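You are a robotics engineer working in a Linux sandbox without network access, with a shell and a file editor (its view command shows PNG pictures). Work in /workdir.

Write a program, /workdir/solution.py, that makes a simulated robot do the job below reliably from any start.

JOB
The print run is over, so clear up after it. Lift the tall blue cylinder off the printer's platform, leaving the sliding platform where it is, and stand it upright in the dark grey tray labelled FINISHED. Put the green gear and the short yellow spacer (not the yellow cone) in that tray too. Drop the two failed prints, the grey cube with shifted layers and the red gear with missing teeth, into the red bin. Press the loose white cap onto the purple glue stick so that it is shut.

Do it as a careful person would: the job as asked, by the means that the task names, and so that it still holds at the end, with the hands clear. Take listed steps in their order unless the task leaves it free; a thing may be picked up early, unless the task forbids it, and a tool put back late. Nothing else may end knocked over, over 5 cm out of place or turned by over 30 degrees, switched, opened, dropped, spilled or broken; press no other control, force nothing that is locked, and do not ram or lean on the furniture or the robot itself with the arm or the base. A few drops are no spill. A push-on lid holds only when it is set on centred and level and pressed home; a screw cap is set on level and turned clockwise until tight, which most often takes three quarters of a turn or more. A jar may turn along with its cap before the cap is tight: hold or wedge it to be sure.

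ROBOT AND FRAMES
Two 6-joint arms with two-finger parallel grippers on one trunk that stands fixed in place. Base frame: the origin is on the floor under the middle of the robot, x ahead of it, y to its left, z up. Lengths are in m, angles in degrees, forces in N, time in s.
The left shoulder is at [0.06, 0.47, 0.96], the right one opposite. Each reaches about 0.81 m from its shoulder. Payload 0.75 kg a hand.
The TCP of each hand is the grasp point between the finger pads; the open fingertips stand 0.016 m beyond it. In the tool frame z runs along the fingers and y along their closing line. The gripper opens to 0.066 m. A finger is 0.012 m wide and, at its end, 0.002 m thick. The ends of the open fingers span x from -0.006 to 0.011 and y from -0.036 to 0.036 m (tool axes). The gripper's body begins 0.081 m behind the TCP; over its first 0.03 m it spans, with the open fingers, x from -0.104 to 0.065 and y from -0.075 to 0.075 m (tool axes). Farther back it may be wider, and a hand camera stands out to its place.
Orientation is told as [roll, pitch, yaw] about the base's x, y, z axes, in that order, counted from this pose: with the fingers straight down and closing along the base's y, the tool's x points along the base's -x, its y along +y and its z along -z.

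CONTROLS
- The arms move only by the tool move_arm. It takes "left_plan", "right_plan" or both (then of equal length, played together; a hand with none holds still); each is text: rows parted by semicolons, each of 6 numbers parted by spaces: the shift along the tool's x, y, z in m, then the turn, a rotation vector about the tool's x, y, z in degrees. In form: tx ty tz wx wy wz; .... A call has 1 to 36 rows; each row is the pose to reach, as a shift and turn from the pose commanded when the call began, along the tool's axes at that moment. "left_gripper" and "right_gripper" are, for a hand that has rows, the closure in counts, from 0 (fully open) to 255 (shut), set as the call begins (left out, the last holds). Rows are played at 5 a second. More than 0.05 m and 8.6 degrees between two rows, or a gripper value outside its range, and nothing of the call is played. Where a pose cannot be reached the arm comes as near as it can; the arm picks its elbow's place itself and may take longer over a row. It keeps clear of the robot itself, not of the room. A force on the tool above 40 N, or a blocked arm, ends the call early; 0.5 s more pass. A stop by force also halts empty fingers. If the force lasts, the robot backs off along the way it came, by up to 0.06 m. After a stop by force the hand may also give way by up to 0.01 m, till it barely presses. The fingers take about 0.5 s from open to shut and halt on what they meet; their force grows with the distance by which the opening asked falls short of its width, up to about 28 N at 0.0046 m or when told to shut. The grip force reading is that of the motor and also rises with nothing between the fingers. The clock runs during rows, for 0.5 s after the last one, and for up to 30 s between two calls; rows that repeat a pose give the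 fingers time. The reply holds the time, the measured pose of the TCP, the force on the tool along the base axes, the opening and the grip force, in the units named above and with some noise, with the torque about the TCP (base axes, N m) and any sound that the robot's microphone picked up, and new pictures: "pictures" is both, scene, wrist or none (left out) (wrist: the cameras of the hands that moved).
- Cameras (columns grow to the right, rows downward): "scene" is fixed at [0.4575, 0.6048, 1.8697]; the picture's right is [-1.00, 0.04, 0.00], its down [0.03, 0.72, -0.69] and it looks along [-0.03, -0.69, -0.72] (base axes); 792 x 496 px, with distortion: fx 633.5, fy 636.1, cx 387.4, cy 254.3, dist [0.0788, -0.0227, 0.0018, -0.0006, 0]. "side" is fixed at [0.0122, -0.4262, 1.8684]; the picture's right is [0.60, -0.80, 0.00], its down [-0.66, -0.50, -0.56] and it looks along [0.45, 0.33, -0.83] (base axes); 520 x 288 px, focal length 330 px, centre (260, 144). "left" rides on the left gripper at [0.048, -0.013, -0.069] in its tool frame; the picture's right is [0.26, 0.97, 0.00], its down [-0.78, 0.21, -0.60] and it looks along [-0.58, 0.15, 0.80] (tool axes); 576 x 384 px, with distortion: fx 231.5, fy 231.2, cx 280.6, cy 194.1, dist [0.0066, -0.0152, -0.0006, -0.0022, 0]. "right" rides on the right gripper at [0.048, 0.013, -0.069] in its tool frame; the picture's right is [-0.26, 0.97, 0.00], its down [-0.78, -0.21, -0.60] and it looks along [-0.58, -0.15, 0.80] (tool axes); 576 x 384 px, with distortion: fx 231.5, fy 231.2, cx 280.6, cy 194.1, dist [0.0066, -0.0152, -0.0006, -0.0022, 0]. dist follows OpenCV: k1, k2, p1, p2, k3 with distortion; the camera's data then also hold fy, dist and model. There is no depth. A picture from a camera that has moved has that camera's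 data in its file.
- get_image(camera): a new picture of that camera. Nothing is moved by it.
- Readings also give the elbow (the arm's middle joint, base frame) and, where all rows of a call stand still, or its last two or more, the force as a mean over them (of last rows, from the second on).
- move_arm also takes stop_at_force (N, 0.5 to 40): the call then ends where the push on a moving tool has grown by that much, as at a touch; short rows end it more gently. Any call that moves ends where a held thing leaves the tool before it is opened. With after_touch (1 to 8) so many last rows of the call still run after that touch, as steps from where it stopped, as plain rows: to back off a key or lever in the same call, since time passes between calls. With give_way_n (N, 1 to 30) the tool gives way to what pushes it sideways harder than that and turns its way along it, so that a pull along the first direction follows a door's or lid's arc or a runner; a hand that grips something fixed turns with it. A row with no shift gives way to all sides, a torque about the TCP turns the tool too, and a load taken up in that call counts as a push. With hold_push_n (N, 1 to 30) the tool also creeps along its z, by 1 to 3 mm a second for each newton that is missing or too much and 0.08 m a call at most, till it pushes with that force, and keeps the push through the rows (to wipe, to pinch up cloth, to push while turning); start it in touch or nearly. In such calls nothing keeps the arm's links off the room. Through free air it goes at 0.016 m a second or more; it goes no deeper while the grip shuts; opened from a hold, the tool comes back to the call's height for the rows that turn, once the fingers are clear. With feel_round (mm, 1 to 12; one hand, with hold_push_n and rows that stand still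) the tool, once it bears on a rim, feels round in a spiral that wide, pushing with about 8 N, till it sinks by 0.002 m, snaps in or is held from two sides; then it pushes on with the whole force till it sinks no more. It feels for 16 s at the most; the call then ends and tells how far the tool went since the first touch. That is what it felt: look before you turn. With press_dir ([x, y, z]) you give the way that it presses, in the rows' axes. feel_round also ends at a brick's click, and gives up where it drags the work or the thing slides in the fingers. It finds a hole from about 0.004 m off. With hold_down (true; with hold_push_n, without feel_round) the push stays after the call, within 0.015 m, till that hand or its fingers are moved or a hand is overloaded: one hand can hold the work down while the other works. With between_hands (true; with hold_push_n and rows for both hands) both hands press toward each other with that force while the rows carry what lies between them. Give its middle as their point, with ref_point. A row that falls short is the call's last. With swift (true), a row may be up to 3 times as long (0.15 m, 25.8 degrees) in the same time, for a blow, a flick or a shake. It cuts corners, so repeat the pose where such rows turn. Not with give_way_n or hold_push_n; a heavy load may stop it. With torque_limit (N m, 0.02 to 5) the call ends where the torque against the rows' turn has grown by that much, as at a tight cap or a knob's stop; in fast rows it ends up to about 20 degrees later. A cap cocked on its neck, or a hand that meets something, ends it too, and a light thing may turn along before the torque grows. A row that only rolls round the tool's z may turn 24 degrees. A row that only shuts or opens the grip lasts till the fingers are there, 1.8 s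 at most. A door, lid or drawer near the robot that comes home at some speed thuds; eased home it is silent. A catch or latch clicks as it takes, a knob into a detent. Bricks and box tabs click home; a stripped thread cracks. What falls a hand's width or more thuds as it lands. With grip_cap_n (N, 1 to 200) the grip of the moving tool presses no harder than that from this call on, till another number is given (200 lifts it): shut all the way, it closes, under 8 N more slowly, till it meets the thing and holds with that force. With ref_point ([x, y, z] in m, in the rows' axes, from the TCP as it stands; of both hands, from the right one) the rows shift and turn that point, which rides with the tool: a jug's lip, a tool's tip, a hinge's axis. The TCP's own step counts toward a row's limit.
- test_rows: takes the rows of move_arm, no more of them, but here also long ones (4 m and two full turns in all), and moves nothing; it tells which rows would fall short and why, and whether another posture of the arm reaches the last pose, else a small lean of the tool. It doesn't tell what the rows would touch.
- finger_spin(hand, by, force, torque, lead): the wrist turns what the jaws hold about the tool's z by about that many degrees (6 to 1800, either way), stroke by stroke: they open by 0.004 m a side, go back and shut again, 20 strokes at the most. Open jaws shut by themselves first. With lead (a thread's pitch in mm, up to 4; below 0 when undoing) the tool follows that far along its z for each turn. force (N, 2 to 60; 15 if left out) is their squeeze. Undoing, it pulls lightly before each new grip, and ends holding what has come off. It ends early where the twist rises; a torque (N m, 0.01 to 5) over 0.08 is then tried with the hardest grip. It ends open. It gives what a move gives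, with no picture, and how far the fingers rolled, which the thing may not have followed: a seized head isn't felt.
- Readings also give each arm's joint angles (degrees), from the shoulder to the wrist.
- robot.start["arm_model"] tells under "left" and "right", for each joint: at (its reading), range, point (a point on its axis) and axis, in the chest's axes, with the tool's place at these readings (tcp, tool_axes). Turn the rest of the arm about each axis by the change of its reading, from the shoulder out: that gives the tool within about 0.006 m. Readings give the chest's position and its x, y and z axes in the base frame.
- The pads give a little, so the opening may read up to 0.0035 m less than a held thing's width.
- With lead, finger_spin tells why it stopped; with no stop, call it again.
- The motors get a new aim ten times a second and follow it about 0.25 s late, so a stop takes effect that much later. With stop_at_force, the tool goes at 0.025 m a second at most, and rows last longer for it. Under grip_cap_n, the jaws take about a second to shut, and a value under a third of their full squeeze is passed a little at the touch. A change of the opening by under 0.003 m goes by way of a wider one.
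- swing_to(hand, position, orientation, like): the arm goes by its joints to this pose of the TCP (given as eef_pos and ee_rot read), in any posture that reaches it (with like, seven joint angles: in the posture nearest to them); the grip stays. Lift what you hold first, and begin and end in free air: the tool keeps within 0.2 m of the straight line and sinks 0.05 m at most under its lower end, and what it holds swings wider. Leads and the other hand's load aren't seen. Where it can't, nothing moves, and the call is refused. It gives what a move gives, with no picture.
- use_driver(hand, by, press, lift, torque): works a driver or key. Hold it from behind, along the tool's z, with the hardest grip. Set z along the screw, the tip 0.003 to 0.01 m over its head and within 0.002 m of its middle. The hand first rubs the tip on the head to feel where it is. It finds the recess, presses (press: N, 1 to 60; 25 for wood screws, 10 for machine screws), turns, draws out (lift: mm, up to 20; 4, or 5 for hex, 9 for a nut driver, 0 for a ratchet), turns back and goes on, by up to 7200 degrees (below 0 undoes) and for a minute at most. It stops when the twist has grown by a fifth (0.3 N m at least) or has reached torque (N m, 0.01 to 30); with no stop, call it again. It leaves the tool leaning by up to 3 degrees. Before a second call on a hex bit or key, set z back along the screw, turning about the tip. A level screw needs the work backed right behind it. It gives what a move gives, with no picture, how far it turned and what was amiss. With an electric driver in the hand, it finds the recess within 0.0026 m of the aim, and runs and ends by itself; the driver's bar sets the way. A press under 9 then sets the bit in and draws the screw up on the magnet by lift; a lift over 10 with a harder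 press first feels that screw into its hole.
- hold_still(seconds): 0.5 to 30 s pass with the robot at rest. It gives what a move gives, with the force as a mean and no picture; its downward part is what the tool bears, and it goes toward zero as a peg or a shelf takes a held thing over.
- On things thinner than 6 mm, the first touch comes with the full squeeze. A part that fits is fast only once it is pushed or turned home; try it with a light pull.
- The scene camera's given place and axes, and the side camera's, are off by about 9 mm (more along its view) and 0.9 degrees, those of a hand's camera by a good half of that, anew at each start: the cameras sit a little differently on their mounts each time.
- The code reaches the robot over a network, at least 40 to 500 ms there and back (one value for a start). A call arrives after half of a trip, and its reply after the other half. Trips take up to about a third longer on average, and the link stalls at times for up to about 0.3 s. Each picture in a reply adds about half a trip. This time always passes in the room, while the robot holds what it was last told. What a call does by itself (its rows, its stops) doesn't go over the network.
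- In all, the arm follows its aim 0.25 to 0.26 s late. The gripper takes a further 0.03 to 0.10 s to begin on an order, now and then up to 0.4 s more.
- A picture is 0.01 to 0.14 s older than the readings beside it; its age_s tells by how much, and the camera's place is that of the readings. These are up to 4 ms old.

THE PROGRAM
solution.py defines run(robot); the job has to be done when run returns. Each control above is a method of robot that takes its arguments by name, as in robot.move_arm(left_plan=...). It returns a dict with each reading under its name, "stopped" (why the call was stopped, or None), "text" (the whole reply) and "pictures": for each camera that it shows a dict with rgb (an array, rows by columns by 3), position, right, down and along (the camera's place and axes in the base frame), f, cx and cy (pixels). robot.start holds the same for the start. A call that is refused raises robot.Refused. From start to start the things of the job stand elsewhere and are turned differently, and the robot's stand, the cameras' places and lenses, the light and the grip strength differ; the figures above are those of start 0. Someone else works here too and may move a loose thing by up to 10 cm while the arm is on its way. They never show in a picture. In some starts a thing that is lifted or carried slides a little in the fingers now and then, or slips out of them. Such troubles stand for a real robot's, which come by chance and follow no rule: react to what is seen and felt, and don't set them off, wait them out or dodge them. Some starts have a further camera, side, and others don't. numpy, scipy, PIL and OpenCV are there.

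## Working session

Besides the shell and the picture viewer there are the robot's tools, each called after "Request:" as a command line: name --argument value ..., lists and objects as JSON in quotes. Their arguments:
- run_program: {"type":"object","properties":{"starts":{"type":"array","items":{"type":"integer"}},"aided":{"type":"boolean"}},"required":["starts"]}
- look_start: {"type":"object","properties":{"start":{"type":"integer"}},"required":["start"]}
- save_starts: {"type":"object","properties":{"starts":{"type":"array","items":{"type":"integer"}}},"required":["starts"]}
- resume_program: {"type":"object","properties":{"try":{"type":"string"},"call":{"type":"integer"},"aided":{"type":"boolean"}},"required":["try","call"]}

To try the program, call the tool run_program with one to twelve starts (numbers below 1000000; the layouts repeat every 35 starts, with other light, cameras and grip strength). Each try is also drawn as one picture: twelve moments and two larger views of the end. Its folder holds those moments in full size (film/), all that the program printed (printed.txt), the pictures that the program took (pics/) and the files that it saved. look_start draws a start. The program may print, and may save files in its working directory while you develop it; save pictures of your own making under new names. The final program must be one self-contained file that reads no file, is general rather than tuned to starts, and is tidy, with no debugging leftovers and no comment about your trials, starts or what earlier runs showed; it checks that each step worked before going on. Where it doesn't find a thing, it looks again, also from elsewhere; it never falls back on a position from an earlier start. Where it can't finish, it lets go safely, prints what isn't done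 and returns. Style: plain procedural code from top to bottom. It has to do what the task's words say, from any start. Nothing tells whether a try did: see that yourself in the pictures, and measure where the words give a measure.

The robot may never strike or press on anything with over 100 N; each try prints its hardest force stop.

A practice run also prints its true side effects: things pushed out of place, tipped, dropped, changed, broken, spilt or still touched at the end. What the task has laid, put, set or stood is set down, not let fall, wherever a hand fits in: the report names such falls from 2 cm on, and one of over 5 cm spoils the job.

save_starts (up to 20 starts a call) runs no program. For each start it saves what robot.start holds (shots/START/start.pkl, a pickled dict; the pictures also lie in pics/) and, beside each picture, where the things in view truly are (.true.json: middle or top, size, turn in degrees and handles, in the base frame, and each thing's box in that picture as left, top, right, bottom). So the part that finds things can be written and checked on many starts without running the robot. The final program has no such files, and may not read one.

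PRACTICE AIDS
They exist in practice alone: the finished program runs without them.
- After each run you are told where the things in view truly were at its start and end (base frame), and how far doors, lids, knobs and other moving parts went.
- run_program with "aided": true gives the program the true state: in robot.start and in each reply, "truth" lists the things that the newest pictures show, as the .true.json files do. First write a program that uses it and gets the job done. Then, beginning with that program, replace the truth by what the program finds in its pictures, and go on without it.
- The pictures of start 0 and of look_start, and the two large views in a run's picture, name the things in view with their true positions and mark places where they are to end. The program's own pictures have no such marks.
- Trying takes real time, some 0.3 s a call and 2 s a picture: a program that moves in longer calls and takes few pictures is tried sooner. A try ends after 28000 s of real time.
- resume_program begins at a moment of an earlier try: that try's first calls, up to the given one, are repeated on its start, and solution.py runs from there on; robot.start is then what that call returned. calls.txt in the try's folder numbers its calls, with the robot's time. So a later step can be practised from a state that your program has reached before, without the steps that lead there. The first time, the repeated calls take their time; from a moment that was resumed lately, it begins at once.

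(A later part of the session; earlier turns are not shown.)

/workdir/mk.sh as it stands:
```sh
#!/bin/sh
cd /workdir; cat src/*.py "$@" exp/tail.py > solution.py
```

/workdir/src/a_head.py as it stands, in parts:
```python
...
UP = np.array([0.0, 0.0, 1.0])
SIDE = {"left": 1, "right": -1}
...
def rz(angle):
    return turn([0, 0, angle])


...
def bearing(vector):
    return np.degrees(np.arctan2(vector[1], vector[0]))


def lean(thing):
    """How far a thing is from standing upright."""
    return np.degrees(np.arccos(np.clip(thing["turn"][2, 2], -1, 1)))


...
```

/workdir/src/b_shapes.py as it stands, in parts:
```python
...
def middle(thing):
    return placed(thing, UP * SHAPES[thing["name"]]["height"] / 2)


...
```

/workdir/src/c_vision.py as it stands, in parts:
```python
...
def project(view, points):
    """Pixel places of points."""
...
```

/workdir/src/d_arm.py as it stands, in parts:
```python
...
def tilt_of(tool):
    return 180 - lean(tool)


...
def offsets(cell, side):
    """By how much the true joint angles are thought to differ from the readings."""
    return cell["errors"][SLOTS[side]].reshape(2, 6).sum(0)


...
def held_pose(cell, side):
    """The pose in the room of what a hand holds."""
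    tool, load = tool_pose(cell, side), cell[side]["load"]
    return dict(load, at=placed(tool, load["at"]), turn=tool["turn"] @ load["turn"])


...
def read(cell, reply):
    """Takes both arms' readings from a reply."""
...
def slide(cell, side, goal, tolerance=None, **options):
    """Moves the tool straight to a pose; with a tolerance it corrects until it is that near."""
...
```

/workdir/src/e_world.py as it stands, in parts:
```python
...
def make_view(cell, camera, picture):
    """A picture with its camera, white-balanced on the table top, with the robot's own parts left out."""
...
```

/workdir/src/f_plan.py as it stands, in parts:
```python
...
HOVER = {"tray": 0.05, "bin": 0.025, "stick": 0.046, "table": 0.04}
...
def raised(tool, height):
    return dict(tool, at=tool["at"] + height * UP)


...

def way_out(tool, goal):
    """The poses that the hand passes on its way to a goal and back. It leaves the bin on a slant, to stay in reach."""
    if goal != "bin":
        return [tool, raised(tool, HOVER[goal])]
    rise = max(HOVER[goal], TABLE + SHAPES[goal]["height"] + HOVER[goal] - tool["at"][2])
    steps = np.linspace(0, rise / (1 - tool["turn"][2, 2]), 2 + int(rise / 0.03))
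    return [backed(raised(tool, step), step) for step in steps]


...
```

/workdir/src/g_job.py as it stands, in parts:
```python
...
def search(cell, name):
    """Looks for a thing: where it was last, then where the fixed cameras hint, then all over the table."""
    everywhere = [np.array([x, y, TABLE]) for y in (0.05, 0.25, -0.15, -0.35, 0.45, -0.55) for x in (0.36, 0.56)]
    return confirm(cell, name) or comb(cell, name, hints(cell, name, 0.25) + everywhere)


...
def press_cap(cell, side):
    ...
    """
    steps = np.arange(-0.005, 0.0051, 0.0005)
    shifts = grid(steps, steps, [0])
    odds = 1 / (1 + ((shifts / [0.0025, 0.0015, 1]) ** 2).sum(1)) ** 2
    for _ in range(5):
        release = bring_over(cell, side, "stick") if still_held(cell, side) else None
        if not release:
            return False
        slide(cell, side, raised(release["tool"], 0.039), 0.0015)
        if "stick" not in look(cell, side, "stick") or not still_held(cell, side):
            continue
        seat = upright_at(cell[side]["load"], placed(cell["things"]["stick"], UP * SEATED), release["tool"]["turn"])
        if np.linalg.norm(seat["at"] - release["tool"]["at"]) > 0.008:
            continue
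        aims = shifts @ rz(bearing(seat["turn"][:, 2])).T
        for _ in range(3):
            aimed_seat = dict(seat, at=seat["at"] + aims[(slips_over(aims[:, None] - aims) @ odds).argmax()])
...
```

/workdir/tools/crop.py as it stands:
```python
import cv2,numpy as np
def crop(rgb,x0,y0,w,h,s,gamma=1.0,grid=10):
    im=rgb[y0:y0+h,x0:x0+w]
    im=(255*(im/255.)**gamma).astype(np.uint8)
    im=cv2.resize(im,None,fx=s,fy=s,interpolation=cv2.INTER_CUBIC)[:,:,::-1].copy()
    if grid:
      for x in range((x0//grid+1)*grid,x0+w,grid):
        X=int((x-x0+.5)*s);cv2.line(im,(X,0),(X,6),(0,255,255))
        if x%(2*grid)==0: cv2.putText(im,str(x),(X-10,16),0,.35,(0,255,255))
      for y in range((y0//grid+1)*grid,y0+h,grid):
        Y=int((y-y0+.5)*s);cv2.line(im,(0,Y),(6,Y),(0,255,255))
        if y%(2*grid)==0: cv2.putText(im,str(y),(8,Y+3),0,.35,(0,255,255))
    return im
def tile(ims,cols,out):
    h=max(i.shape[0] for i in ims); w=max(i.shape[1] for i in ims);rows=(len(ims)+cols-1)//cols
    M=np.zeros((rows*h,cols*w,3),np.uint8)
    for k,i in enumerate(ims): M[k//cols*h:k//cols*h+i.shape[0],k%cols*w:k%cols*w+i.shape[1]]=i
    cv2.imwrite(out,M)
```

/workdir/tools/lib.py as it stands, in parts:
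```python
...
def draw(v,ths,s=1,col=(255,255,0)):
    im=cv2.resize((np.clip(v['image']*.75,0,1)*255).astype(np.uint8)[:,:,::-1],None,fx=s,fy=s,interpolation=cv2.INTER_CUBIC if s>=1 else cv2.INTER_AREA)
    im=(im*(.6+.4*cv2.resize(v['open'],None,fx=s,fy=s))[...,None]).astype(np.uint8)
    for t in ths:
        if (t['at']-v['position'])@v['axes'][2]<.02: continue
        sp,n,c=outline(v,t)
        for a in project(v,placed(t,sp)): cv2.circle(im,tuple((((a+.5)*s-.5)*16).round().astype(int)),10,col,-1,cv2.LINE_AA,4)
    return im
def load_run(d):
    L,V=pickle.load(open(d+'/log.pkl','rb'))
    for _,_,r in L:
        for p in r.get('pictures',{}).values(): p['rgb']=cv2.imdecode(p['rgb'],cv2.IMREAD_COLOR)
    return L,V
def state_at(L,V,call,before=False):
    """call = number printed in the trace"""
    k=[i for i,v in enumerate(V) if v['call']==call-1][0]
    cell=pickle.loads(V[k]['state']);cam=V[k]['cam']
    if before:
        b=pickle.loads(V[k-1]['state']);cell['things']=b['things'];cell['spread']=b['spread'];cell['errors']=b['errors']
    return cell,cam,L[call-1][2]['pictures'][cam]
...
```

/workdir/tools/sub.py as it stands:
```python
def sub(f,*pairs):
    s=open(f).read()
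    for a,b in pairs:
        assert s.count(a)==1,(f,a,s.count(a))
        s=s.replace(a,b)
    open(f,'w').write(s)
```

```bash
cd /workdir && cat tools/lib.py | head -40; cat tools/sv.py; d=runs/028_start2005; awk '/== see_to cap/{f=1} f' $d/trace.txt | grep -c 'want stick OK'; awk '/== see_to cap/{f=1} f' $d/trace.txt | grep 'see left' | grep -c 'want stick MISSING'; grep -o 'rel \[.*' $d/trace.txt | awk -F'[][]' '{split($2,a," ");split($4,b," "); if (b[3]<86 && b[3]>80) printf "(%.1f,%.1f|%d,%d) ", a[1],a[2],b[1],b[2]}' | cut -c1-900
```

```text
import sys,glob,types,time
sys.path[:0]=['/workdir/tools']
from dev import shot,truth,pickle,json
from crop import crop,tile
exec(compile(''.join(open(f).read() for f in sorted(glob.glob('/workdir/src/*.py'))),'/workdir/build.py','exec'))
open('/workdir/build.py','w').write(''.join(open(f).read() for f in sorted(glob.glob('/workdir/src/*.py'))))
np.set_printoptions(suppress=True,linewidth=200,precision=3)
def draw(v,ths,s=1,col=(255,255,0)):
    im=cv2.resize((np.clip(v['image']*.75,0,1)*255).astype(np.uint8)[:,:,::-1],None,fx=s,fy=s,interpolation=cv2.INTER_CUBIC if s>=1 else cv2.INTER_AREA)
    im=(im*(.6+.4*cv2.resize(v['open'],None,fx=s,fy=s))[...,None]).astype(np.uint8)
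    for t in ths:
        if (t['at']-v['position'])@v['axes'][2]<.02: continue
        sp,n,c=outline(v,t)
        for a in project(v,placed(t,sp)): cv2.circle(im,tuple((((a+.5)*s-.5)*16).round().astype(int)),10,col,-1,cv2.LINE_AA,4)
    return im
def load_run(d):
    L,V=pickle.load(open(d+'/log.pkl','rb'))
    for _,_,r in L:
        for p in r.get('pictures',{}).values(): p['rgb']=cv2.imdecode(p['rgb'],cv2.IMREAD_COLOR)
    return L,V
def state_at(L,V,call,before=False):
    """call = number printed in the trace"""
    k=[i for i,v in enumerate(V) if v['call']==call-1][0]
    cell=pickle.loads(V[k]['state']);cam=V[k]['cam']
    if before:
        b=pickle.loads(V[k-1]['state']);cell['things']=b['things'];cell['spread']=b['spread'];cell['errors']=b['errors']
    return cell,cam,L[call-1][2]['pictures'][cam]
def show(L,V,call,s=.7):
    cell,cam,pic=state_at(L,V,call);v=make_view(cell,cam,pic)
    held={cell[h]['load']['name']:held_pose(cell,h) for h in SIDE if cell[h]['load']}
    im=draw(v,[t for k,t in {**cell['things'],**held}.items() if k not in cell['binned']],s);cv2.putText(im,str(call),(3,14),0,.5,(0,255,255));return im
from lib import *
L,V=load_run(glob.glob('/workdir/runs/'+sys.argv[1])[0]);s=float(sys.argv[2]);tile([show(L,V,int(c),s) for c in sys.argv[3:]],int(1250/(576*s)),'/workdir/view/a.png')
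50
36
(-0.5,1.1|-3,2) (1.7,-0.4|-2,1) (2.5,-1.2|-1,1) (0.6,-0.3|-2,0) (-0.2,0.6|-3,1) (1.3,-1.1|-3,1) (-1.5,-0.2|-4,1) (-1.7,-0.1|-4,1) (1.2,-1.3|-4,0) (1.3,-1.7|-2,0) (2.1,-2.6|-2,0) (-0.0,1.1|-4,3) (1.2,-0.2|-4,3) (-0.9,1.7|-5,4) (0.9,0.7|-5,3) (1.9,-1.4|-4,2) (3.0,-1.7|-4,2) (-4.0,1.8|-9,4) (-1.9,0.8|-8,3) (-0.6,-0.0|-7,3) (-0.5,-2.0|-6,0) (1.8,-3.6|-5,0) (2.7,-3.8|-5,0) (0.3,-1.2|-5,1) (2.3,-2.3|-4,1) (-2.8,1.5|-8,5) (-1.1,0.7|-8,4) (3.4,0.3|-3,5) (4.6,-0.6|-2,4) (0.8,0.4|-3,2) (2.0,-0.3|-3,2) (-1.4,-0.5|-7,1) (1.0,-2.2|-6,1) (-1.2,1.4|-6,3) (1.1,0.5|-5,3) (1.9,-2.4|-4,0) (3.9,-2.7|-3,-1) (0.9,-1.6|-6,1) (2.3,-2.2|-5,1) (-3.4,2.3|-8,4) (-0.6,0.3|-7,3) (0.1,-0.2|-8,4) (-3.1,0.5|-9,3) (-0.7,-0.7|-8,3) (2.9,-0.3|-3,2) (4.8,-2.7|-2,1) (5.2,-2.3|-2,2) (1.9,1.2|-4,4) (4.3,-1.5|-3,2) (4.6,-1.8|-3,2) (1.9,-0.6|-5,2) (3.7,-2.0|-5,1) (0.3,-0.0|-7,2) (1.7,-0.7|-6,3) (-0.5,0.4|-8,4) (1.2,-0.7|-8,3) (-
```

```bash
cd /workdir && cat > /tmp/v.py <<'EOF'
import sys;sys.path.insert(0,'/workdir/tools')
from lib import *
L,V=load_run('/workdir/runs/028_start2005')
ims=[]
for call in (118,123,137,149,152,174):
    cell,cam,pic=state_at(L,V,call);v=make_view(cell,cam,pic)
    ths=[cell['things']['stick']]+[held_pose(cell,h) for h in SIDE if cell[h]['load']]
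    im=draw(v,ths,3);c=project(v,middle(cell['things']['stick'])+UP*.015)*3
    raw=cv2.resize(pic['rgb'][:,:,::-1],None,fx=3,fy=3,interpolation=cv2.INTER_CUBIC)
    a=[cv2.resize(cv2.getRectSubPix(x,(400,520),tuple(map(float,c))),(300,390),interpolation=cv2.INTER_AREA) for x in (raw,im)]
    cv2.putText(a[0],str(call),(3,14),0,.5,(0,255,255));ims.append(np.hstack(a))
    print(call,cell['white'][cam],cell['left']['mount']['position']*1000,offsets(cell,'left'),lean(cell['things']['stick']))
cv2.imwrite('/workdir/view/a.png',np.vstack([np.hstack(ims[i:i+2]) for i in (0,2,4)]))
EOF
python3 /tmp/v.py
```

```text
118 [206.141 191.023 170.231] [ 41.501 -13.904 -67.679] [-0.074 -0.518  0.092 -0.202 -0.187 -0.639] 0.04279855515612283
123 [193.141 178.29  155.366] [ 41.501 -13.904 -67.679] [-0.211 -0.723  0.552 -0.061 -0.726 -0.79 ] 0.04152621364077166
137 [203.605 189.074 167.732] [ 41.501 -13.904 -67.679] [-0.189 -0.685  0.489 -0.031 -0.823 -0.783] 0.0039953846387398885
149 [222.961 205.752 182.264] [ 41.501 -13.904 -67.679] [-0.199 -0.755  1.13  -0.048 -1.703 -0.824] 0.06334714610490293
152 [222.961 205.752 182.264] [ 41.501 -13.904 -67.679] [-0.25  -0.767  1.209 -0.113 -1.545 -0.832] 0.06554431322117513
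174 [222.961 205.752 182.264] [ 41.501 -13.904 -67.679] [-0.225 -0.845  1.141 -0.072 -1.552 -0.827] 0.06554431322117513
```

View /workdir/view/a.png

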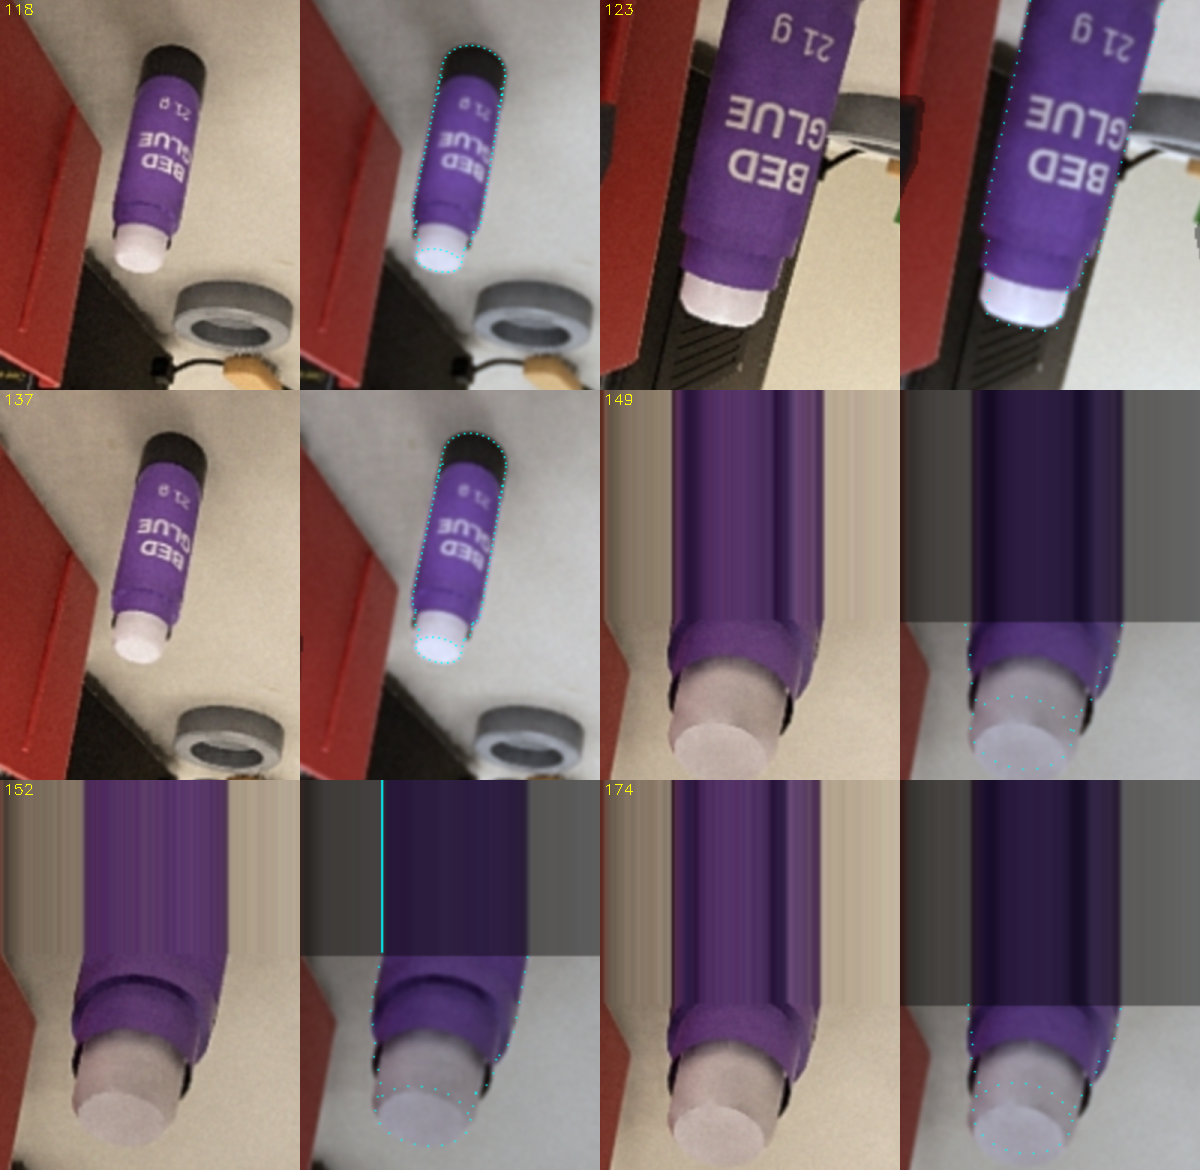

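```bash
cd /workdir && cat > tools/capstat.py <<'EOF'
import sys,glob,re,numpy as np
rows=[]
for pat in sys.argv[1:]:
  for f in sorted(glob.glob(f'runs/{pat}/trace.txt')):
    s=open(f).read()
    m=re.search(r"plan cap \('stick', '(\w+)', (\d+)",s)
    if not m: continue
    s=s[m.start():]
    rel=[(np.array(a.split(),float),np.array(b.split(),float)) for a,b in re.findall(r'rel \[([^\]]*)\] \[([^\]]*)\]',s)]
    low=[(a,b) for a,b in rel if 80<a[2]<97]
    if not low: continue
    e=np.mean([(b-a)[:2] for a,b in low[:3]],0)
    pecks=sum(1 for (a,_),(b,_) in zip(rel,rel[1:]) if a[2]>89>=b[2])
    F=max(np.linalg.norm(np.array(x.split(),float)) for x in re.findall(r'F \[([^\]]*)\] rel',s))
    rows.append((int(m[2]),f.split('/')[1].replace('_start','/'),np.linalg.norm(e),pecks,len(re.findall('see (?:left|right) want stick MISSING',s)),F))
for t in sorted(set(r[0] for r in rows)):
    R=[r for r in rows if r[0]==t];e=np.array([r[2] for r in R])
    print('tilt',t,'n',len(R),'err mean %.1f max %.1f'%(e.mean(),e.max()),'pecks',np.bincount([min(r[3],6) for r in R])[1:],'missing',sum(r[4] for r in R),'Fmax %.0f'%max(r[5] for r in R),[(r[1],round(float(r[2]),1),r[3]) for r in R] if len(R)<7 else '')
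EOF
python3 tools/capstat.py '01[0-9]_*' '028_*'; python3 - <<'EOF'
import glob,json,numpy as np,re
out=[]
for s in range(35):
    for f in glob.glob(f'/workdir/runs/01[0-9]_start*/log.pkl'):
        pass
import pickle,sys
sys.path.insert(0,'/workdir/tools')
seen={}
for f in sorted(glob.glob('/workdir/runs/0[01][0-9]_start*/trace.txt')):
    n=int(re.search(r'start(\d+)',f)[1]);s=open(f).read();m=re.search(r"plan cap \('stick', '(\w+)', (\d+)",s)
    if m: seen.setdefault(n%35,[]).append((int(m[2]),'D' if 'plan stick' in s else ''))
print({k:v[-2:] for k,v in sorted(seen.items()) if max(x[0] for x in v)>=35})
EOF
```

```text
tilt 30 n 35 err mean 1.2 max 2.8 pecks [30  4  1] missing 0 Fmax 32 
tilt 35 n 5 err mean 1.1 max 1.5 pecks [3 2] missing 0 Fmax 30 [('011/20', 1.1, 1), ('014/148', 0.7, 1), ('016/436', 1.1, 1), ('016/580', 1.5, 2), ('017/616', 0.8, 2)]
tilt 40 n 2 err mean 0.9 max 0.9 pecks [2] missing 0 Fmax 30 [('012/29', 0.9, 1), ('019/904', 0.9, 1)]
tilt 45 n 6 err mean 2.2 max 4.1 pecks [3 2 0 0 0 1] missing 13 Fmax 37 [('010/17', 4.1, 2), ('011/25', 2.6, 7), ('012/25', 2.2, 1), ('013/283', 1.9, 1), ('013/33', 1.6, 1), ('016/472', 0.8, 2)]
tilt 50 n 3 err mean 1.8 max 3.1 pecks [1 0 1 0 0 1] missing 38 Fmax 38 [('010/10', 1.2, 3), ('014/220', 1.3, 1), ('028/2005', 3.1, 35)]
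tilt 55 n 1 err mean 3.3 max 3.3 pecks [0 0 1] missing 1 Fmax 15 [('016/364', 3.3, 3)]
{3: [(45, '')], 8: [(35, '')], 10: [(50, 'D'), (50, 'D')], 14: [(55, '')], 16: [(35, '')], 17: [(45, ''), (45, '')], 20: [(35, ''), (35, '')], 21: [(30, ''), (35, '')], 25: [(45, ''), (50, '')], 29: [(40, ''), (40, '')], 33: [(45, '')]}
```

```bash
cd /workdir && python3 - <<'EOF'
import sys;sys.path.insert(0,'tools')
from sub import sub
sub('src/f_plan.py',('''def way_out(tool, goal):
    """The poses that the hand passes on its way to a goal and back. It leaves the bin on a slant, to stay in reach."""
''','''def sighting(tool, height):
    """A pose above this one, drawn back as far as a tilted hand's camera needs to see what stands below."""
    back = 0.002 * max(0, tilt_of(tool) - 30)
    return dict(tool, at=tool["at"] + rz(bearing(tool["turn"][:, 2])) @ [-back, 0, height + 0.2 * back])


def way_out(tool, goal):
    """The poses that the hand passes on its way to a goal and back. It leaves the bin on a slant, to stay in reach."""
    if goal == "stick":
        return [tool, raised(tool, HOVER[goal]), sighting(tool, HOVER[goal])]
'''))
sub('src/g_job.py',('slide(cell, side, raised(release["tool"], 0.039), 0.0015)','slide(cell, side, sighting(release["tool"], 0.039), 0.0015)'))
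EOF
./mk.sh; python3 -c "print([(n,n%35) for n in (2005,3013,3024,3027,3035,3043)])"
```

```text
[(2005, 10), (3013, 3), (3024, 14), (3027, 17), (3035, 25), (3043, 33)]
```

Request:
run_program --starts '[2005,3013,3024,3027,3035,3043]' --aided true

```text
start 2005: the program ran to its end; ended at 394 s after 288 calls; force stops 1, the hardest at 40 N; side effects: none; picture: runs/029_start2005/film.png
truly, at the start (base frame, m): cylinder middle [0.719, -0.282, 1.113], turned 90.0 degrees; finished tray top [0.56, -0.3, 0.944], turned 90.0 degrees; cube with shifted layers middle [0.458, -0.151, 0.952], turned -178.0 degrees; reject bin middle [0.58, -0.04, 1.002], turned 90.0 degrees; gear with missing teeth middle [0.391, -0.078, 0.948], turned 96.0 degrees; gear middle [0.375, -0.179, 0.948], turned 93.0 degrees; spacer middle [0.408, -0.37, 0.952], turned -144.0 degrees; glue stick middle [0.656, 0.079, 0.982], turned -130.0 degrees; finished tray middle [0.56, -0.3, 0.957], turned 90.0 degrees; cone middle [0.683, 0.535, 0.971], turned 136.0 degrees
truly, at the end (base frame, m): cylinder middle [0.58, -0.248, 1.013], turned 95.0 degrees; finished tray top [0.56, -0.299, 0.944], turned 90.0 degrees; cube with shifted layers middle [0.566, -0.055, 0.957], turned 70.0 degrees; reject bin middle [0.58, -0.04, 1.002], turned 90.0 degrees; gear with missing teeth middle [0.515, -0.043, 0.971], turned -102.0 degrees; gear middle [0.539, -0.32, 0.952], turned 53.0 degrees; spacer middle [0.598, -0.332, 0.956], turned -141.0 degrees; glue stick middle [0.627, 0.095, 0.982], turned -131.0 degrees; finished tray middle [0.56, -0.299, 0.957], turned 90.0 degrees
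truly, parts that move: bench scale tare button slides from 0 (shut) to 2 (open) mm: -0 at the start, -0 to -0 on the way, -0 at the end; print platform slides from 0 (shut) to 160 (open) mm: 0 at the start, 0 to 0 on the way, 0 at the end; upright cable chain slides from -2 (shut) to 168 (open) mm: 0.2 at the start, 0.2 to 0.3 on the way, 0.3 at the end; print head slides from -5 (shut) to 125 (open) mm: -0 at the start, -0 to -0 on the way, -0 at the end; printer stop key slides from 0 (shut) to 3 (open) mm: -0 at the start, -0 to -0 on the way, -0 at the end; printer heat key slides from 0 (shut) to 3 (open) mm: -0 at the start, -0 to -0 on the way, -0 at the end; filament feed lever turns from 0 (shut) to 60 (open) degrees: -0 at the start, -0 to -0 on the way, -0 at the end; printer park key slides from 0 (shut) to 3 (open) mm: -0 at the start, -0 to -0 on the way, -0 at the end
All done.
calls 289 cpu 22 pics 66 97:stop stopped in row 3 (right hand): the force on the to; 119:moved cube [12. 12.  1.] tilt 66

start 3013: the program ran to its end; ended at 245 s after 163 calls; force stops 0; side effects: none; picture: runs/029_start3013/film.png
truly, at the start (base frame, m): cylinder middle [0.669, -0.282, 1.113], turned 90.0 degrees; finished tray top [0.51, -0.3, 0.944], turned 90.0 degrees; cube with shifted layers middle [0.366, -0.152, 0.952], turned 74.0 degrees; reject bin middle [0.53, -0.04, 1.002], turned 90.0 degrees; gear with missing teeth middle [0.353, -0.015, 0.948], turned 169.0 degrees; gear middle [0.4, -0.236, 0.948], turned -93.0 degrees; spacer middle [0.372, -0.384, 0.952], turned -140.0 degrees; glue stick middle [0.59, 0.107, 0.982], turned 14.0 degrees; finished tray middle [0.51, -0.3, 0.957], turned 90.0 degrees; cone middle [0.633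, 0.535, 0.971], turned 136.0 degrees; star knob middle [0.633, 0.635, 0.958], turned 116.0 degrees; sample tray middle [0.665, 0.585, 0.955], turned 87.0 degrees; print platform middle [0.689, -0.282, 1.036], slid to 0.0 (shut 0.0, open 0.16); gear middle [0.695, 0.535, 0.952], turned 162.0 degrees
truly, at the end (base frame, m): cylinder middle [0.532, -0.248, 1.013], turned 99.0 degrees; finished tray top [0.51, -0.3, 0.944], turned 90.0 degrees; cube with shifted layers middle [0.616, -0.022, 0.957], turned -94.0 degrees; reject bin middle [0.53, -0.04, 1.002], turned 90.0 degrees; gear with missing teeth middle [0.46, -0.074, 0.952], turned 165.0 degrees; gear middle [0.488, -0.317, 0.952], turned -107.0 degrees; spacer middle [0.546, -0.342, 0.956], turned -149.0 degrees; glue stick middle [0.592, 0.105, 0.982], turned 14.0 degrees; finished tray middle [0.51, -0.3, 0.957], turned 90.0 degrees; cone middle [0.633, 0.535, 0.971], turned 136.0 degrees; bench scale tare button middle [0.614, 0.29, 0.959], slid to -0.0 (shut 0.0, open 0.002); star knob middle [0.633, 0.635, 0.958], turned 116.0 degrees
truly, parts that move: print platform slides from 0 (shut) to 160 (open) mm: 0 at the start, 0 to 0 on the way, 0 at the end; bench scale tare button slides from 0 (shut) to 2 (open) mm: -0 at the start, -0 to -0 on the way, -0 at the end; printer stop key slides from 0 (shut) to 3 (open) mm: -0 at the start, -0 to -0 on the way, -0 at the end; printer print key slides from 0 (shut) to 3 (open) mm: -0 at the start, -0 to -0 on the way, -0 at the end; upright cable chain slides from -2 (shut) to 168 (open) mm: 0.2 at the start, 0.2 to 0.2 on the way, 0.2 at the end; print head slides from -5 (shut) to 125 (open) mm: -0 at the start, -0 to -0 on the way, -0 at the end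; printer heat key slides from 0 (shut) to 3 (open) mm: -0 at the start, -0 to -0 on the way, -0 at the end; filament feed lever turns from 0 (shut) to 60 (open) degrees: -0 at the start, -0 to -0 on the way, -0 at the end
All done.
calls 164 cpu 20 pics 51

start 3024: the program ran to its end; ended at 238 s after 157 calls; force stops 0; side effects: none; picture: runs/029_start3024/film.png
truly, at the start (base frame, m): cylinder middle [0.669, -0.232, 1.113], turned 90.0 degrees; finished tray top [0.51, -0.25, 0.944], turned 90.0 degrees; cube with shifted layers middle [0.395, -0.132, 0.952], turned 66.0 degrees; reject bin middle [0.53, 0.01, 1.002], turned 90.0 degrees; gear with missing teeth middle [0.341, 0.035, 0.948], turned -85.0 degrees; gear middle [0.363, -0.206, 0.948], turned 10.0 degrees; spacer middle [0.471, -0.399, 0.952], turned 114.0 degrees; glue stick middle [0.389, 0.164, 0.982], turned 130.0 degrees; finished tray middle [0.51, -0.25, 0.957], turned 90.0 degrees; bench scale tare button middle [0.614, 0.34, 0.959], slid to -0.0 (shut 0.0, open 0.002); cone middle [0.633, 0.585, 0.971], turned 136.0 degrees; glue stick cap middle [0.39, 0.11, 0.954], turned 90.0 degrees; star knob middle [0.633, 0.685, 0.958], turned 116.0 degrees
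truly, at the end (base frame, m): cylinder middle [0.532, -0.194, 1.013], turned 97.0 degrees; finished tray top [0.509, -0.249, 0.944], turned 90.0 degrees; cube with shifted layers middle [0.452, 0.035, 0.957], turned 128.0 degrees; reject bin middle [0.53, 0.01, 1.002], turned 90.0 degrees; gear with missing teeth middle [0.465, -0.022, 0.952], turned -97.0 degrees; gear middle [0.497, -0.266, 0.952], turned -20.0 degrees; spacer middle [0.546, -0.29, 0.956], turned 64.0 degrees; glue stick middle [0.386, 0.167, 0.982], turned 128.0 degrees; glue stick cap middle [0.386, 0.167, 1.022], turned 16.0 degrees; finished tray middle [0.509, -0.249, 0.957], turned 90.0 degrees; bench scale tare button middle [0.614, 0.34, 0.959], slid to -0.0 (shut 0.0, open 0.002); cone middle [0.633, 0.585, 0.971], turned 136.0 degrees
truly, parts that move: bench scale tare button slides from 0 (shut) to 2 (open) mm: -0 at the start, -0 to -0 on the way, -0 at the end; print platform slides from 0 (shut) to 160 (open) mm: 0 at the start, 0 to 0 on the way, 0 at the end; printer stop key slides from 0 (shut) to 3 (open) mm: -0 at the start, -0 to -0 on the way, -0 at the end; printer heat key slides from 0 (shut) to 3 (open) mm: -0 at the start, -0 to -0 on the way, -0 at the end; upright cable chain slides from -2 (shut) to 168 (open) mm: 0.2 at the start, 0.2 to 0.3 on the way, 0.3 at the end; print head slides from -5 (shut) to 125 (open) mm: -0 at the start, -0 to -0 on the way, -0 at the end; filament feed lever turns from 0 (shut) to 60 (open) degrees: -0 at the start, -0 to -0 on the way, -0 at the end; printer gantry slides from 0 (shut) to 168 (open) mm: 0.5 at the start, 0.5 to 0.6 on the way, 0.6 at the end
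All done.
calls 158 cpu 22 pics 49

start 3027: the program ran to its end; ended at 425 s after 276 calls; force stops 0; side effects: none; picture: runs/029_start3027/film.png
truly, at the start (base frame, m): cylinder middle [0.719, -0.382, 1.113], turned 90.0 degrees; finished tray top [0.56, -0.4, 0.944], turned 90.0 degrees; cube with shifted layers middle [0.393, -0.307, 0.952], turned 83.0 degrees; reject bin middle [0.58, -0.14, 1.002], turned 90.0 degrees; gear with missing teeth middle [0.399, -0.166, 0.948], turned 130.0 degrees; gear middle [0.382, -0.39, 0.948], turned 145.0 degrees; spacer middle [0.376, -0.473, 0.952], turned 46.0 degrees; glue stick middle [0.605, 0.127, 0.982], turned 141.0 degrees; finished tray middle [0.56, -0.4, 0.957], turned 90.0 degrees; cone middle [0.683, 0.435, 0.971], turned 136.0 degrees; star knob middle [0.683, 0.535, 0.958], turned 116.0 degrees
truly, at the end (base frame, m): cylinder middle [0.584, -0.351, 1.013], turned 95.0 degrees; finished tray top [0.56, -0.4, 0.944], turned 90.0 degrees; reject bin middle [0.58, -0.14, 1.002], turned 90.0 degrees; gear with missing teeth middle [0.516, -0.17, 0.952], turned 125.0 degrees; gear middle [0.54, -0.419, 0.952], turned 139.0 degrees; spacer middle [0.598, -0.433, 0.956], turned 46.0 degrees; glue stick middle [0.611, 0.123, 0.982], turned 140.0 degrees; finished tray middle [0.56, -0.4, 0.957], turned 90.0 degrees; cone middle [0.683, 0.435, 0.971], turned 136.0 degrees; star knob middle [0.683, 0.535, 0.958], turned 116.0 degrees
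truly, parts that move: bench scale tare button slides from 0 (shut) to 2 (open) mm: -0 at the start, -0 to -0 on the way, -0 at the end; print platform slides from 0 (shut) to 160 (open) mm: 0 at the start, 0 to 0 on the way, 0 at the end; printer stop key slides from 0 (shut) to 3 (open) mm: -0 at the start, -0 to -0 on the way, -0 at the end; print head slides from -5 (shut) to 125 (open) mm: -0 at the start, -0 to -0 on the way, -0 at the end; printer heat key slides from 0 (shut) to 3 (open) mm: -0 at the start, -0 to -0 on the way, -0 at the end; printer park key slides from 0 (shut) to 3 (open) mm: -0 at the start, -0 to -0 on the way, -0 at the end; filament feed lever turns from 0 (shut) to 60 (open) degrees: -0 at the start, -0 to -0 on the way, -0 at the end; printer gantry slides from 0 (shut) to 168 (open) mm: 0.5 at the start, 0.5 to 0.6 on the way, 0.6 at the end
All done.
calls 277 cpu 20 pics 60

start 3035: the program ran to its end; ended at 1147 s after 865 calls; force stops 1, the hardest at 40 N; side effects: none; picture: runs/029_start3035/film.png
truly, at the start (base frame, m): cylinder middle [0.669, -0.382, 1.113], turned 90.0 degrees; finished tray top [0.51, -0.4, 0.944], turned 90.0 degrees; cube with shifted layers middle [0.348, -0.271, 0.952], turned 37.0 degrees; reject bin middle [0.53, -0.14, 1.002], turned 90.0 degrees; gear with missing teeth middle [0.352, -0.183, 0.948], turned -5.0 degrees; gear middle [0.373, -0.35, 0.948], turned 24.0 degrees; spacer middle [0.375, -0.529, 0.952], turned 153.0 degrees; glue stick middle [0.559, 0.028, 0.982], turned 118.0 degrees; finished tray middle [0.51, -0.4, 0.957], turned 90.0 degrees; cone middle [0.633, 0.435, 0.971], turned 136.0 degrees; star knob middle [0.633, 0.535, 0.958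], turned 116.0 degrees; print platform middle [0.689, -0.382, 1.036], slid to 0.0 (shut 0.0, open 0.16); sample tray middle [0.665, 0.485, 0.955], turned 87.0 degrees; gear middle [0.695, 0.435, 0.952], turned 162.0 degrees; test cube middle [0.695, 0.535, 0.956], turned 163.0 degrees
truly, at the end (base frame, m): cylinder middle [0.539, -0.347, 1.013], turned 96.0 degrees; finished tray top [0.51, -0.4, 0.944], turned 90.0 degrees; reject bin middle [0.53, -0.14, 1.002], turned 90.0 degrees; gear with missing teeth middle [0.471, -0.124, 0.968], turned -60.0 degrees; gear middle [0.49, -0.418, 0.952], turned 11.0 degrees; spacer middle [0.546, -0.443, 0.956], turned 173.0 degrees; glue stick middle [0.578, 0.009, 0.982], turned 119.0 degrees; finished tray middle [0.51, -0.4, 0.957], turned 90.0 degrees; cone middle [0.633, 0.435, 0.971], turned 136.0 degrees; star knob middle [0.633, 0.535, 0.958], turned 116.0 degrees; print platform middle [0.689, -0.382, 1.036], slid to 0.0 (shut 0.0, open 0.16); sample tray middle [0.665, 0.485, 0.955], turned 87.0 degrees
truly, parts that move: print platform slides from 0 (shut) to 160 (open) mm: 0 at the start, 0 to 0 on the way, 0 at the end; bench scale tare button slides from 0 (shut) to 2 (open) mm: -0 at the start, -0 to -0 on the way, -0 at the end; printer stop key slides from 0 (shut) to 3 (open) mm: -0 at the start, -0 to -0 on the way, -0 at the end; printer heat key slides from 0 (shut) to 3 (open) mm: -0 at the start, -0 to -0 on the way, -0 at the end; printer print key slides from 0 (shut) to 3 (open) mm: -0 at the start, -0 to -0 on the way, -0 at the end; printer home key slides from 0 (shut) to 3 (open) mm: -0 at the start, -0 to -0 on the way, -0 at the end; upright cable chain slides from -2 (shut) to 168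 (open) mm: 0.2 at the start, 0.2 to 0.2 on the way, 0.2 at the end; print head slides from -5 (shut) to 125 (open) mm: -0 at the start, -0 to -0 on the way, -0 at the end
All done.
calls 866 cpu 31 pics 123 103:litter cube moved 10; 103:moved cube [-6.  0.  0.] tilt 84; 860:stop stopped in row 4 (left hand): the force on the too

start 3043: the program ran to its end; ended at 226 s after 143 calls; force stops 0; side effects: none; picture: runs/029_start3043/film.png
truly, at the start (base frame, m): cylinder middle [0.669, -0.132, 1.113], turned 90.0 degrees; finished tray top [0.51, -0.15, 0.944], turned 90.0 degrees; cube with shifted layers middle [0.351, 0.033, 0.952], turned 69.0 degrees; reject bin middle [0.53, 0.11, 1.002], turned 90.0 degrees; gear with missing teeth middle [0.326, 0.189, 0.948], turned 107.0 degrees; gear middle [0.338, -0.16, 0.948], turned 102.0 degrees; spacer middle [0.38, -0.286, 0.952], turned 151.0 degrees; glue stick middle [0.401, 0.264, 0.982], turned 170.0 degrees; glue stick cap middle [0.39, 0.21, 0.954], turned 90.0 degrees; bench scale tare button middle [0.614, 0.44, 0.959], slid to -0.0 (shut 0.0, open 0.002); finished tray middle [0.51, -0.15, 0.957], turned 90.0 degrees; cube with shifted layers middle [0.496, 0.134, 0.956], turned -179.0 degrees; cone middle [0.633, 0.685, 0.971], turned 136.0 degrees
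truly, at the end (base frame, m): cylinder middle [0.534, -0.101, 1.013], turned 97.0 degrees; finished tray top [0.51, -0.148, 0.944], turned 90.0 degrees; cube with shifted layers middle [0.523, 0.063, 0.956], turned 14.0 degrees; reject bin middle [0.53, 0.11, 1.002], turned 90.0 degrees; gear with missing teeth middle [0.464, 0.08, 0.952], turned 110.0 degrees; gear middle [0.489, -0.167, 0.952], turned 59.0 degrees; spacer middle [0.545, -0.191, 0.956], turned 141.0 degrees; glue stick middle [0.401, 0.266, 0.982], turned 170.0 degrees; glue stick cap middle [0.401, 0.266, 1.022], turned 51.0 degrees; bench scale tare button middle [0.614, 0.44, 0.959], slid to -0.0 (shut 0.0, open 0.002); cube with shifted layers middle [0.496, 0.134, 0.956], turned -179.0 degrees; finished tray middle [0.51, -0.148, 0.957], turned 90.0 degrees
truly, parts that move: bench scale tare button slides from 0 (shut) to 2 (open) mm: -0 at the start, -0 to -0 on the way, -0 at the end; printer print key slides from 0 (shut) to 3 (open) mm: -0 at the start, -0 to -0 on the way, -0 at the end; printer home key slides from 0 (shut) to 3 (open) mm: -0 at the start, -0 to -0 on the way, -0 at the end; print platform slides from 0 (shut) to 160 (open) mm: 0 at the start, 0 to 0 on the way, 0 at the end; printer stop key slides from 0 (shut) to 3 (open) mm: -0 at the start, -0 to -0 on the way, -0 at the end; printer heat key slides from 0 (shut) to 3 (open) mm: -0 at the start, -0 to -0 on the way, -0 at the end; upright cable chain slides from -2 (shut) to 168 (open) mm: 0.2 at the start, 0.2 to 0.3 on the way, 0.3 at the end; print head slides from -5 (shut) to 125 (open) mm: -0 at the start, -0 to -0 on the way, -0 at the end
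All done.
calls 144 cpu 21 pics 47
```

```bash
cd /workdir && cp old/final_v1.py solution.py; python3 tools/capstat.py '029_*'
```

```text
tilt 40 n 1 err mean 1.5 max 1.5 pecks [0 1] missing 0 Fmax 27 [('029/3013', 1.5, 2)]
tilt 45 n 3 err mean 2.1 max 3.4 pecks [1 0 0 0 0 2] missing 0 Fmax 38 [('029/3027', 1.9, 15), ('029/3035', 3.4, 73), ('029/3043', 0.9, 1)]
tilt 50 n 1 err mean 1.1 max 1.1 pecks [0 0 0 0 0 1] missing 0 Fmax 35 [('029/2005', 1.1, 14)]
tilt 55 n 1 err mean 0.8 max 0.8 pecks [0 0 1] missing 0 Fmax 17 [('029/3024', 0.8, 3)]
```

```bash
cd /workdir && cat > tools/pecks.py <<'EOF'
import sys,re,numpy as np
for d in sys.argv[2:]:
    s=open(f'runs/{d}/trace.txt').read();s=s[s.index("plan cap ('stick'"):];out=[];last=99
    for l in s.split('\n'):
        m=re.search(r'F \[([^\]]*)\] rel \[([^\]]*)\] \[([^\]]*)\]',l)
        if m:
            F,a,b=[np.array(x.split(),float) for x in m.groups()]
            if last>89>=a[2]: out.append('%s:(%.1f,%.1f|%d,%d'%(l.split()[0],a[0],a[1],b[0],b[1]));lo=b[2]
            elif a[2]<89 and out: lo=min(lo,b[2])
            elif last<=89: out[-1]+=' z%.0f)'%lo
            last=a[2]
        elif 'want stick' in l and 'load' in l: out.append('/')
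    print(d,' '.join(out[:int(sys.argv[1])]))
EOF
python3 tools/pecks.py 28 029_start2005 029_start3027 029_start3035; awk '/plan cap/{f=1} f' runs/029_start3035/trace.txt | cut -c1-150 | sed -n 11,24p
```

```text
029_start2005 / / 165:(-0.0,1.0|-1,1 z84) 170:(-0.2,-1.4|-2,-1 z84) 175:(-0.5,0.8|-2,1 z84) / / 186:(-0.7,0.3|-2,2 z84) 195:(-1.1,1.2|-3,2 z84) 200:(-1.4,1.2|-3,2 z84) / / 210:(-1.5,1.8|-4,3 z84) 218:(-1.3,1.3|-4,2 z84) 224:(-1.7,0.8|-4,3 z84) / / 235:(-2.2,1.2|-5,3 z84) 242:(-2.8,1.3|-6,3 z84) 251:(-0.5,0.0|-5,3 z84) / / 264:(-3.0,0.2|-7,2 z84) 271:(2.2,-2.0|-1,0
029_start3027 / / 136:(0.3,0.4|0,2 z84) 143:(-0.7,-0.0|-2,2 z84) 150:(-0.7,0.3|-2,2 z84) / / 161:(-1.2,0.2|-3,2 z84) 169:(-1.7,-0.8|-3,1 z84) 174:(-0.7,1.1|-2,3 z84) / / 187:(-2.9,0.1|-4,2 z84) 195:(-1.8,0.4|-4,3 z84) 204:(-2.3,3.3|-5,6 z84) / / 220:(2.0,1.1|0,3 z84) 227:(-3.1,1.3|-6,4 z84) 236:(-4.2,0.5|-7,4 z84) / / 246:(2.5,1.1|-1,4 z84) 251:(-2.8,3.2|-7,6 z84) 260:(2.4,-2.4|-2,1
029_start3035 / / 131:(-0.4,-0.1|-3,2 z84) 140:(1.4,0.3|-1,2 z84) 147:(0.6,-0.1|-2,2 z84) / / 159:(-0.8,2.4|-3,4 z84) 168:(-1.9,1.0|-5,3 z84) 177:(0.8,-2.3|-1,2 z84) / / 187:(1.4,1.4|-2,4 z84) 192:(0.8,0.4|-2,3 z84) 197:(-3.0,2.2|-6,4 z84) / / 208:(2.8,1.6|-1,4 z84) 214:(-0.5,1.3|-4,4 z84) 221:(-1.3,-2.3|-5,1 z84) / / 230:(0.3,2.8|-3,6 z84) 235:(-1.9,2.9|-7,6 z84) 240:(-2.4,-1.4|-7,1 z84) / / 270:(0.4,-0.4|-2,2 z84)
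119    see left want None   bin,cap,sti load [13.1 -0.  18.4] [-2.4 -0.1  0.3] lean 0.3/1
120   travel left True [ 530.   47. 1082.] tilt 45 miss 9 q [-39  27  57  -5  54  -7]
121   see left want stick OK [-3.2 -4.2  0.3] cap,sti load [12.8 -0.  18.1] [-0.2 -5.2 -1.2] lean 0.3/1
124   slide True [ 530.   47. 1075.] miss [-0.6 -0.9  1. ] 0.2 F [-1.  1. -9.]
125   see left want stick OK [-3.  -4.3  0.3] cap,sti load [12.5 -0.  18. ] [ 0.  -4.4 -0.8] lean 0.2/1
130   slide True [ 553.   26. 1053.] miss [-0.7 -0.4  0.9] 0.4 F [ 5. -5. -6.] rel [-0.8 -0.4 92.9] [-4.   1.  93.5]
131   slide True [ 553.   26. 1045.] miss [-0.3 -0.1  0.4] 0.2 F [ 27. -21.   7.] rel [-0.4 -0.1 84.4] [-3.   2.  85.5]
132   slide True [ 553.   26. 1038.] miss [-0.6 -0.   7.3] 0.9 F [ 12. -10.   2.] rel [-0.4 -0.3 84.3] [-3.   2.  85.5]
133   slide True [ 553.   26. 1032.] miss [ 0.5 -0.9 13.3] 1.5 F [ 8. -9. 14.] rel [ 0.8 -1.2 84.4] [-3.   2.  84.5]
134   slide True [ 553.   26. 1057.] miss [ 0.2 -0.  -0.6] 0.0 F [-20.  16.  -9.] rel [ 0.2  0.  95.4] [-2.   2.  95.5]
139   slide True [ 554.   26. 1053.] miss [1.  0.8 1.5] 0.2 F [ 2. -0. -8.] rel [ 2.1  0.5 93.5] [-1.   3.  94.5]
140   slide True [ 554.   26. 1045.] miss [0.2 0.6 0.7] 0.3 F [ 27. -21.   8.] rel [ 1.4  0.3 84.8] [-1.   2.  85.5]
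141   slide True [ 554.   26. 1038.] miss [ 1.4 -1.6  7.6] 1.3 F [ 2. -2.  6.] rel [ 2.7 -2.2 84.6] [-1.   1.  84.5]
142   slide True [ 554.   26. 1032.] miss [ 1.9 -3.2 13.5] 2.0 F [ 16. -15.  17.] rel [ 3.4 -4.  84.7] [ 0.   1.  84.5]
```

```bash
cd /workdir && ls exp; grep -l feel_round exp/* old/* -r 2>/dev/null | head; cat > tools/capbias.py <<'EOF'
import sys,glob,re,numpy as np
rows=[]
for pat in sys.argv[1:]:
  for f in sorted(glob.glob(f'runs/{pat}/trace.txt')):
    s=open(f).read()
    m=re.search(r"plan cap \('stick', '(\w+)', (\d+)",s)
    if not m: continue
    s=s[m.start():]
    rel=[[np.array(x.split(),float) for x in g] for g in re.findall(r'slide \w+ \[([^\]]*)\].*rel \[([^\]]*)\] \[([^\]]*)\]',s)]
    low=[r for r in rel if 80<r[1][2]<97]
    if not low: continue
    d=low[0][0][:2]-[60,470 if m[1]=='left' else -470];reach=np.linalg.norm(d);d/=reach
    e=np.mean([(b-a)[:2] for _,a,b in low[:2]],0)
    pecks=sum(1 for p,q in zip(rel,rel[1:]) if p[1][2]>89>=q[1][2])
    first=low[1];t=first[2][:2]
    rows.append((int(m[2]),reach,e@d,e@[-d[1],d[0]],pecks,t@d,t@[-d[1],d[0]],int(f.split('/')[1][:3])))
R=np.array(rows)
for lo,hi in ((0,450),(450,530),(530,600),(600,800)):
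    k=(R[:,1]>=lo)&(R[:,1]<hi)
    if k.any(): print('reach',lo,hi,'n',k.sum(),'tilt %.0f along %.1f+-%.1f across %.1f+-%.1f'%(R[k,0].mean(),R[k,2].mean(),R[k,2].std(),R[k,3].mean(),R[k,3].std()),'first ok',(R[k,4]==1).sum())
print('far:',' '.join('%d/t%d r%d (%.1f,%.1f) p%d;'%(r[7],*r[:5]) for r in R if r[1]>=600))
print('ok first at true',' '.join('(%.1f,%.1f)'%tuple(r[5:7]) for r in R if r[4]==1 and np.hypot(*r[5:7])>1.2))
print('missed first at true',' '.join('(%.1f,%.1f)'%tuple(r[5:7]) for r in R if r[4]>1))
EOF
python3 tools/capbias.py '01[1-9]_*' '02[89]_*'
```

```text
base.py
cap1.py
cap2.py
e1.py
e2.py
e3.py
e4.py
peek.py
tail.pyTraceback (most recent call last):
  File "/workdir/tools/capbias.py", line 15, in <module>
    first=low[1];t=first[2][:2]
          ~~~^^^
IndexError: list index out of range
```

```bash
cd /workdir && sed -i 's/if not low: continue/if len(low)<2: continue/' tools/capbias.py && python3 tools/capbias.py '01[1-9]_*' '02[89]_*'; grep -n 'feel\|hold_push\|give_way' exp/*.py runs/00*/solution.py | cut -c1-160 | head -5
```

```text
reach 0 450 n 16 tilt 36 along -0.3+-1.3 across -0.1+-0.6 first ok 13
reach 450 530 n 12 tilt 30 along -0.7+-0.9 across -0.3+-0.5 first ok 10
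reach 530 600 n 11 tilt 30 along -0.1+-0.8 across -0.3+-0.4 first ok 8
reach 600 800 n 14 tilt 44 along -0.7+-1.5 across -0.2+-0.7 first ok 6
far: 11/t35 r613 (0.4,-0.9) p1; 11/t45 r662 (-2.4,-0.7) p7; 12/t45 r665 (-2.2,0.1) p1; 12/t40 r625 (-0.3,0.9) p1; 13/t45 r639 (2.2,0.3) p1; 14/t50 r673 (-1.3,0.2) p1; 16/t45 r638 (0.7,0.2) p2; 16/t35 r612 (0.5,-1.5) p2; 19/t40 r624 (-0.9,0.2) p1; 28/t50 r669 (-2.6,-0.6) p35; 29/t50 r668 (-0.7,-0.6) p14; 29/t40 r636 (1.0,-0.9) p2; 29/t45 r634 (-0.8,1.1) p15; 29/t45 r663 (-3.3,-0.6) p73;
ok first at true (-0.5,-1.3) (-0.2,-1.4) (-1.4,0.1) (-1.4,1.4) (-2.2,0.2) (1.4,-0.3) (-2.2,0.1) (-0.7,-1.3) (-1.8,-0.8) (-1.4,-0.1) (-0.2,-1.4) (0.3,1.4)
missed first at true (-2.2,-0.6) (3.1,0.4) (-1.5,-1.7) (2.2,0.3) (4.2,-0.1) (-1.4,-0.1) (2.2,0.2) (-0.1,-1.4) (0.8,-1.8) (1.2,-1.6) (-3.6,0.0) (-1.4,0.3) (1.1,-1.6) (1.4,-0.1) (-1.0,1.7) (-3.6,-0.5)
```

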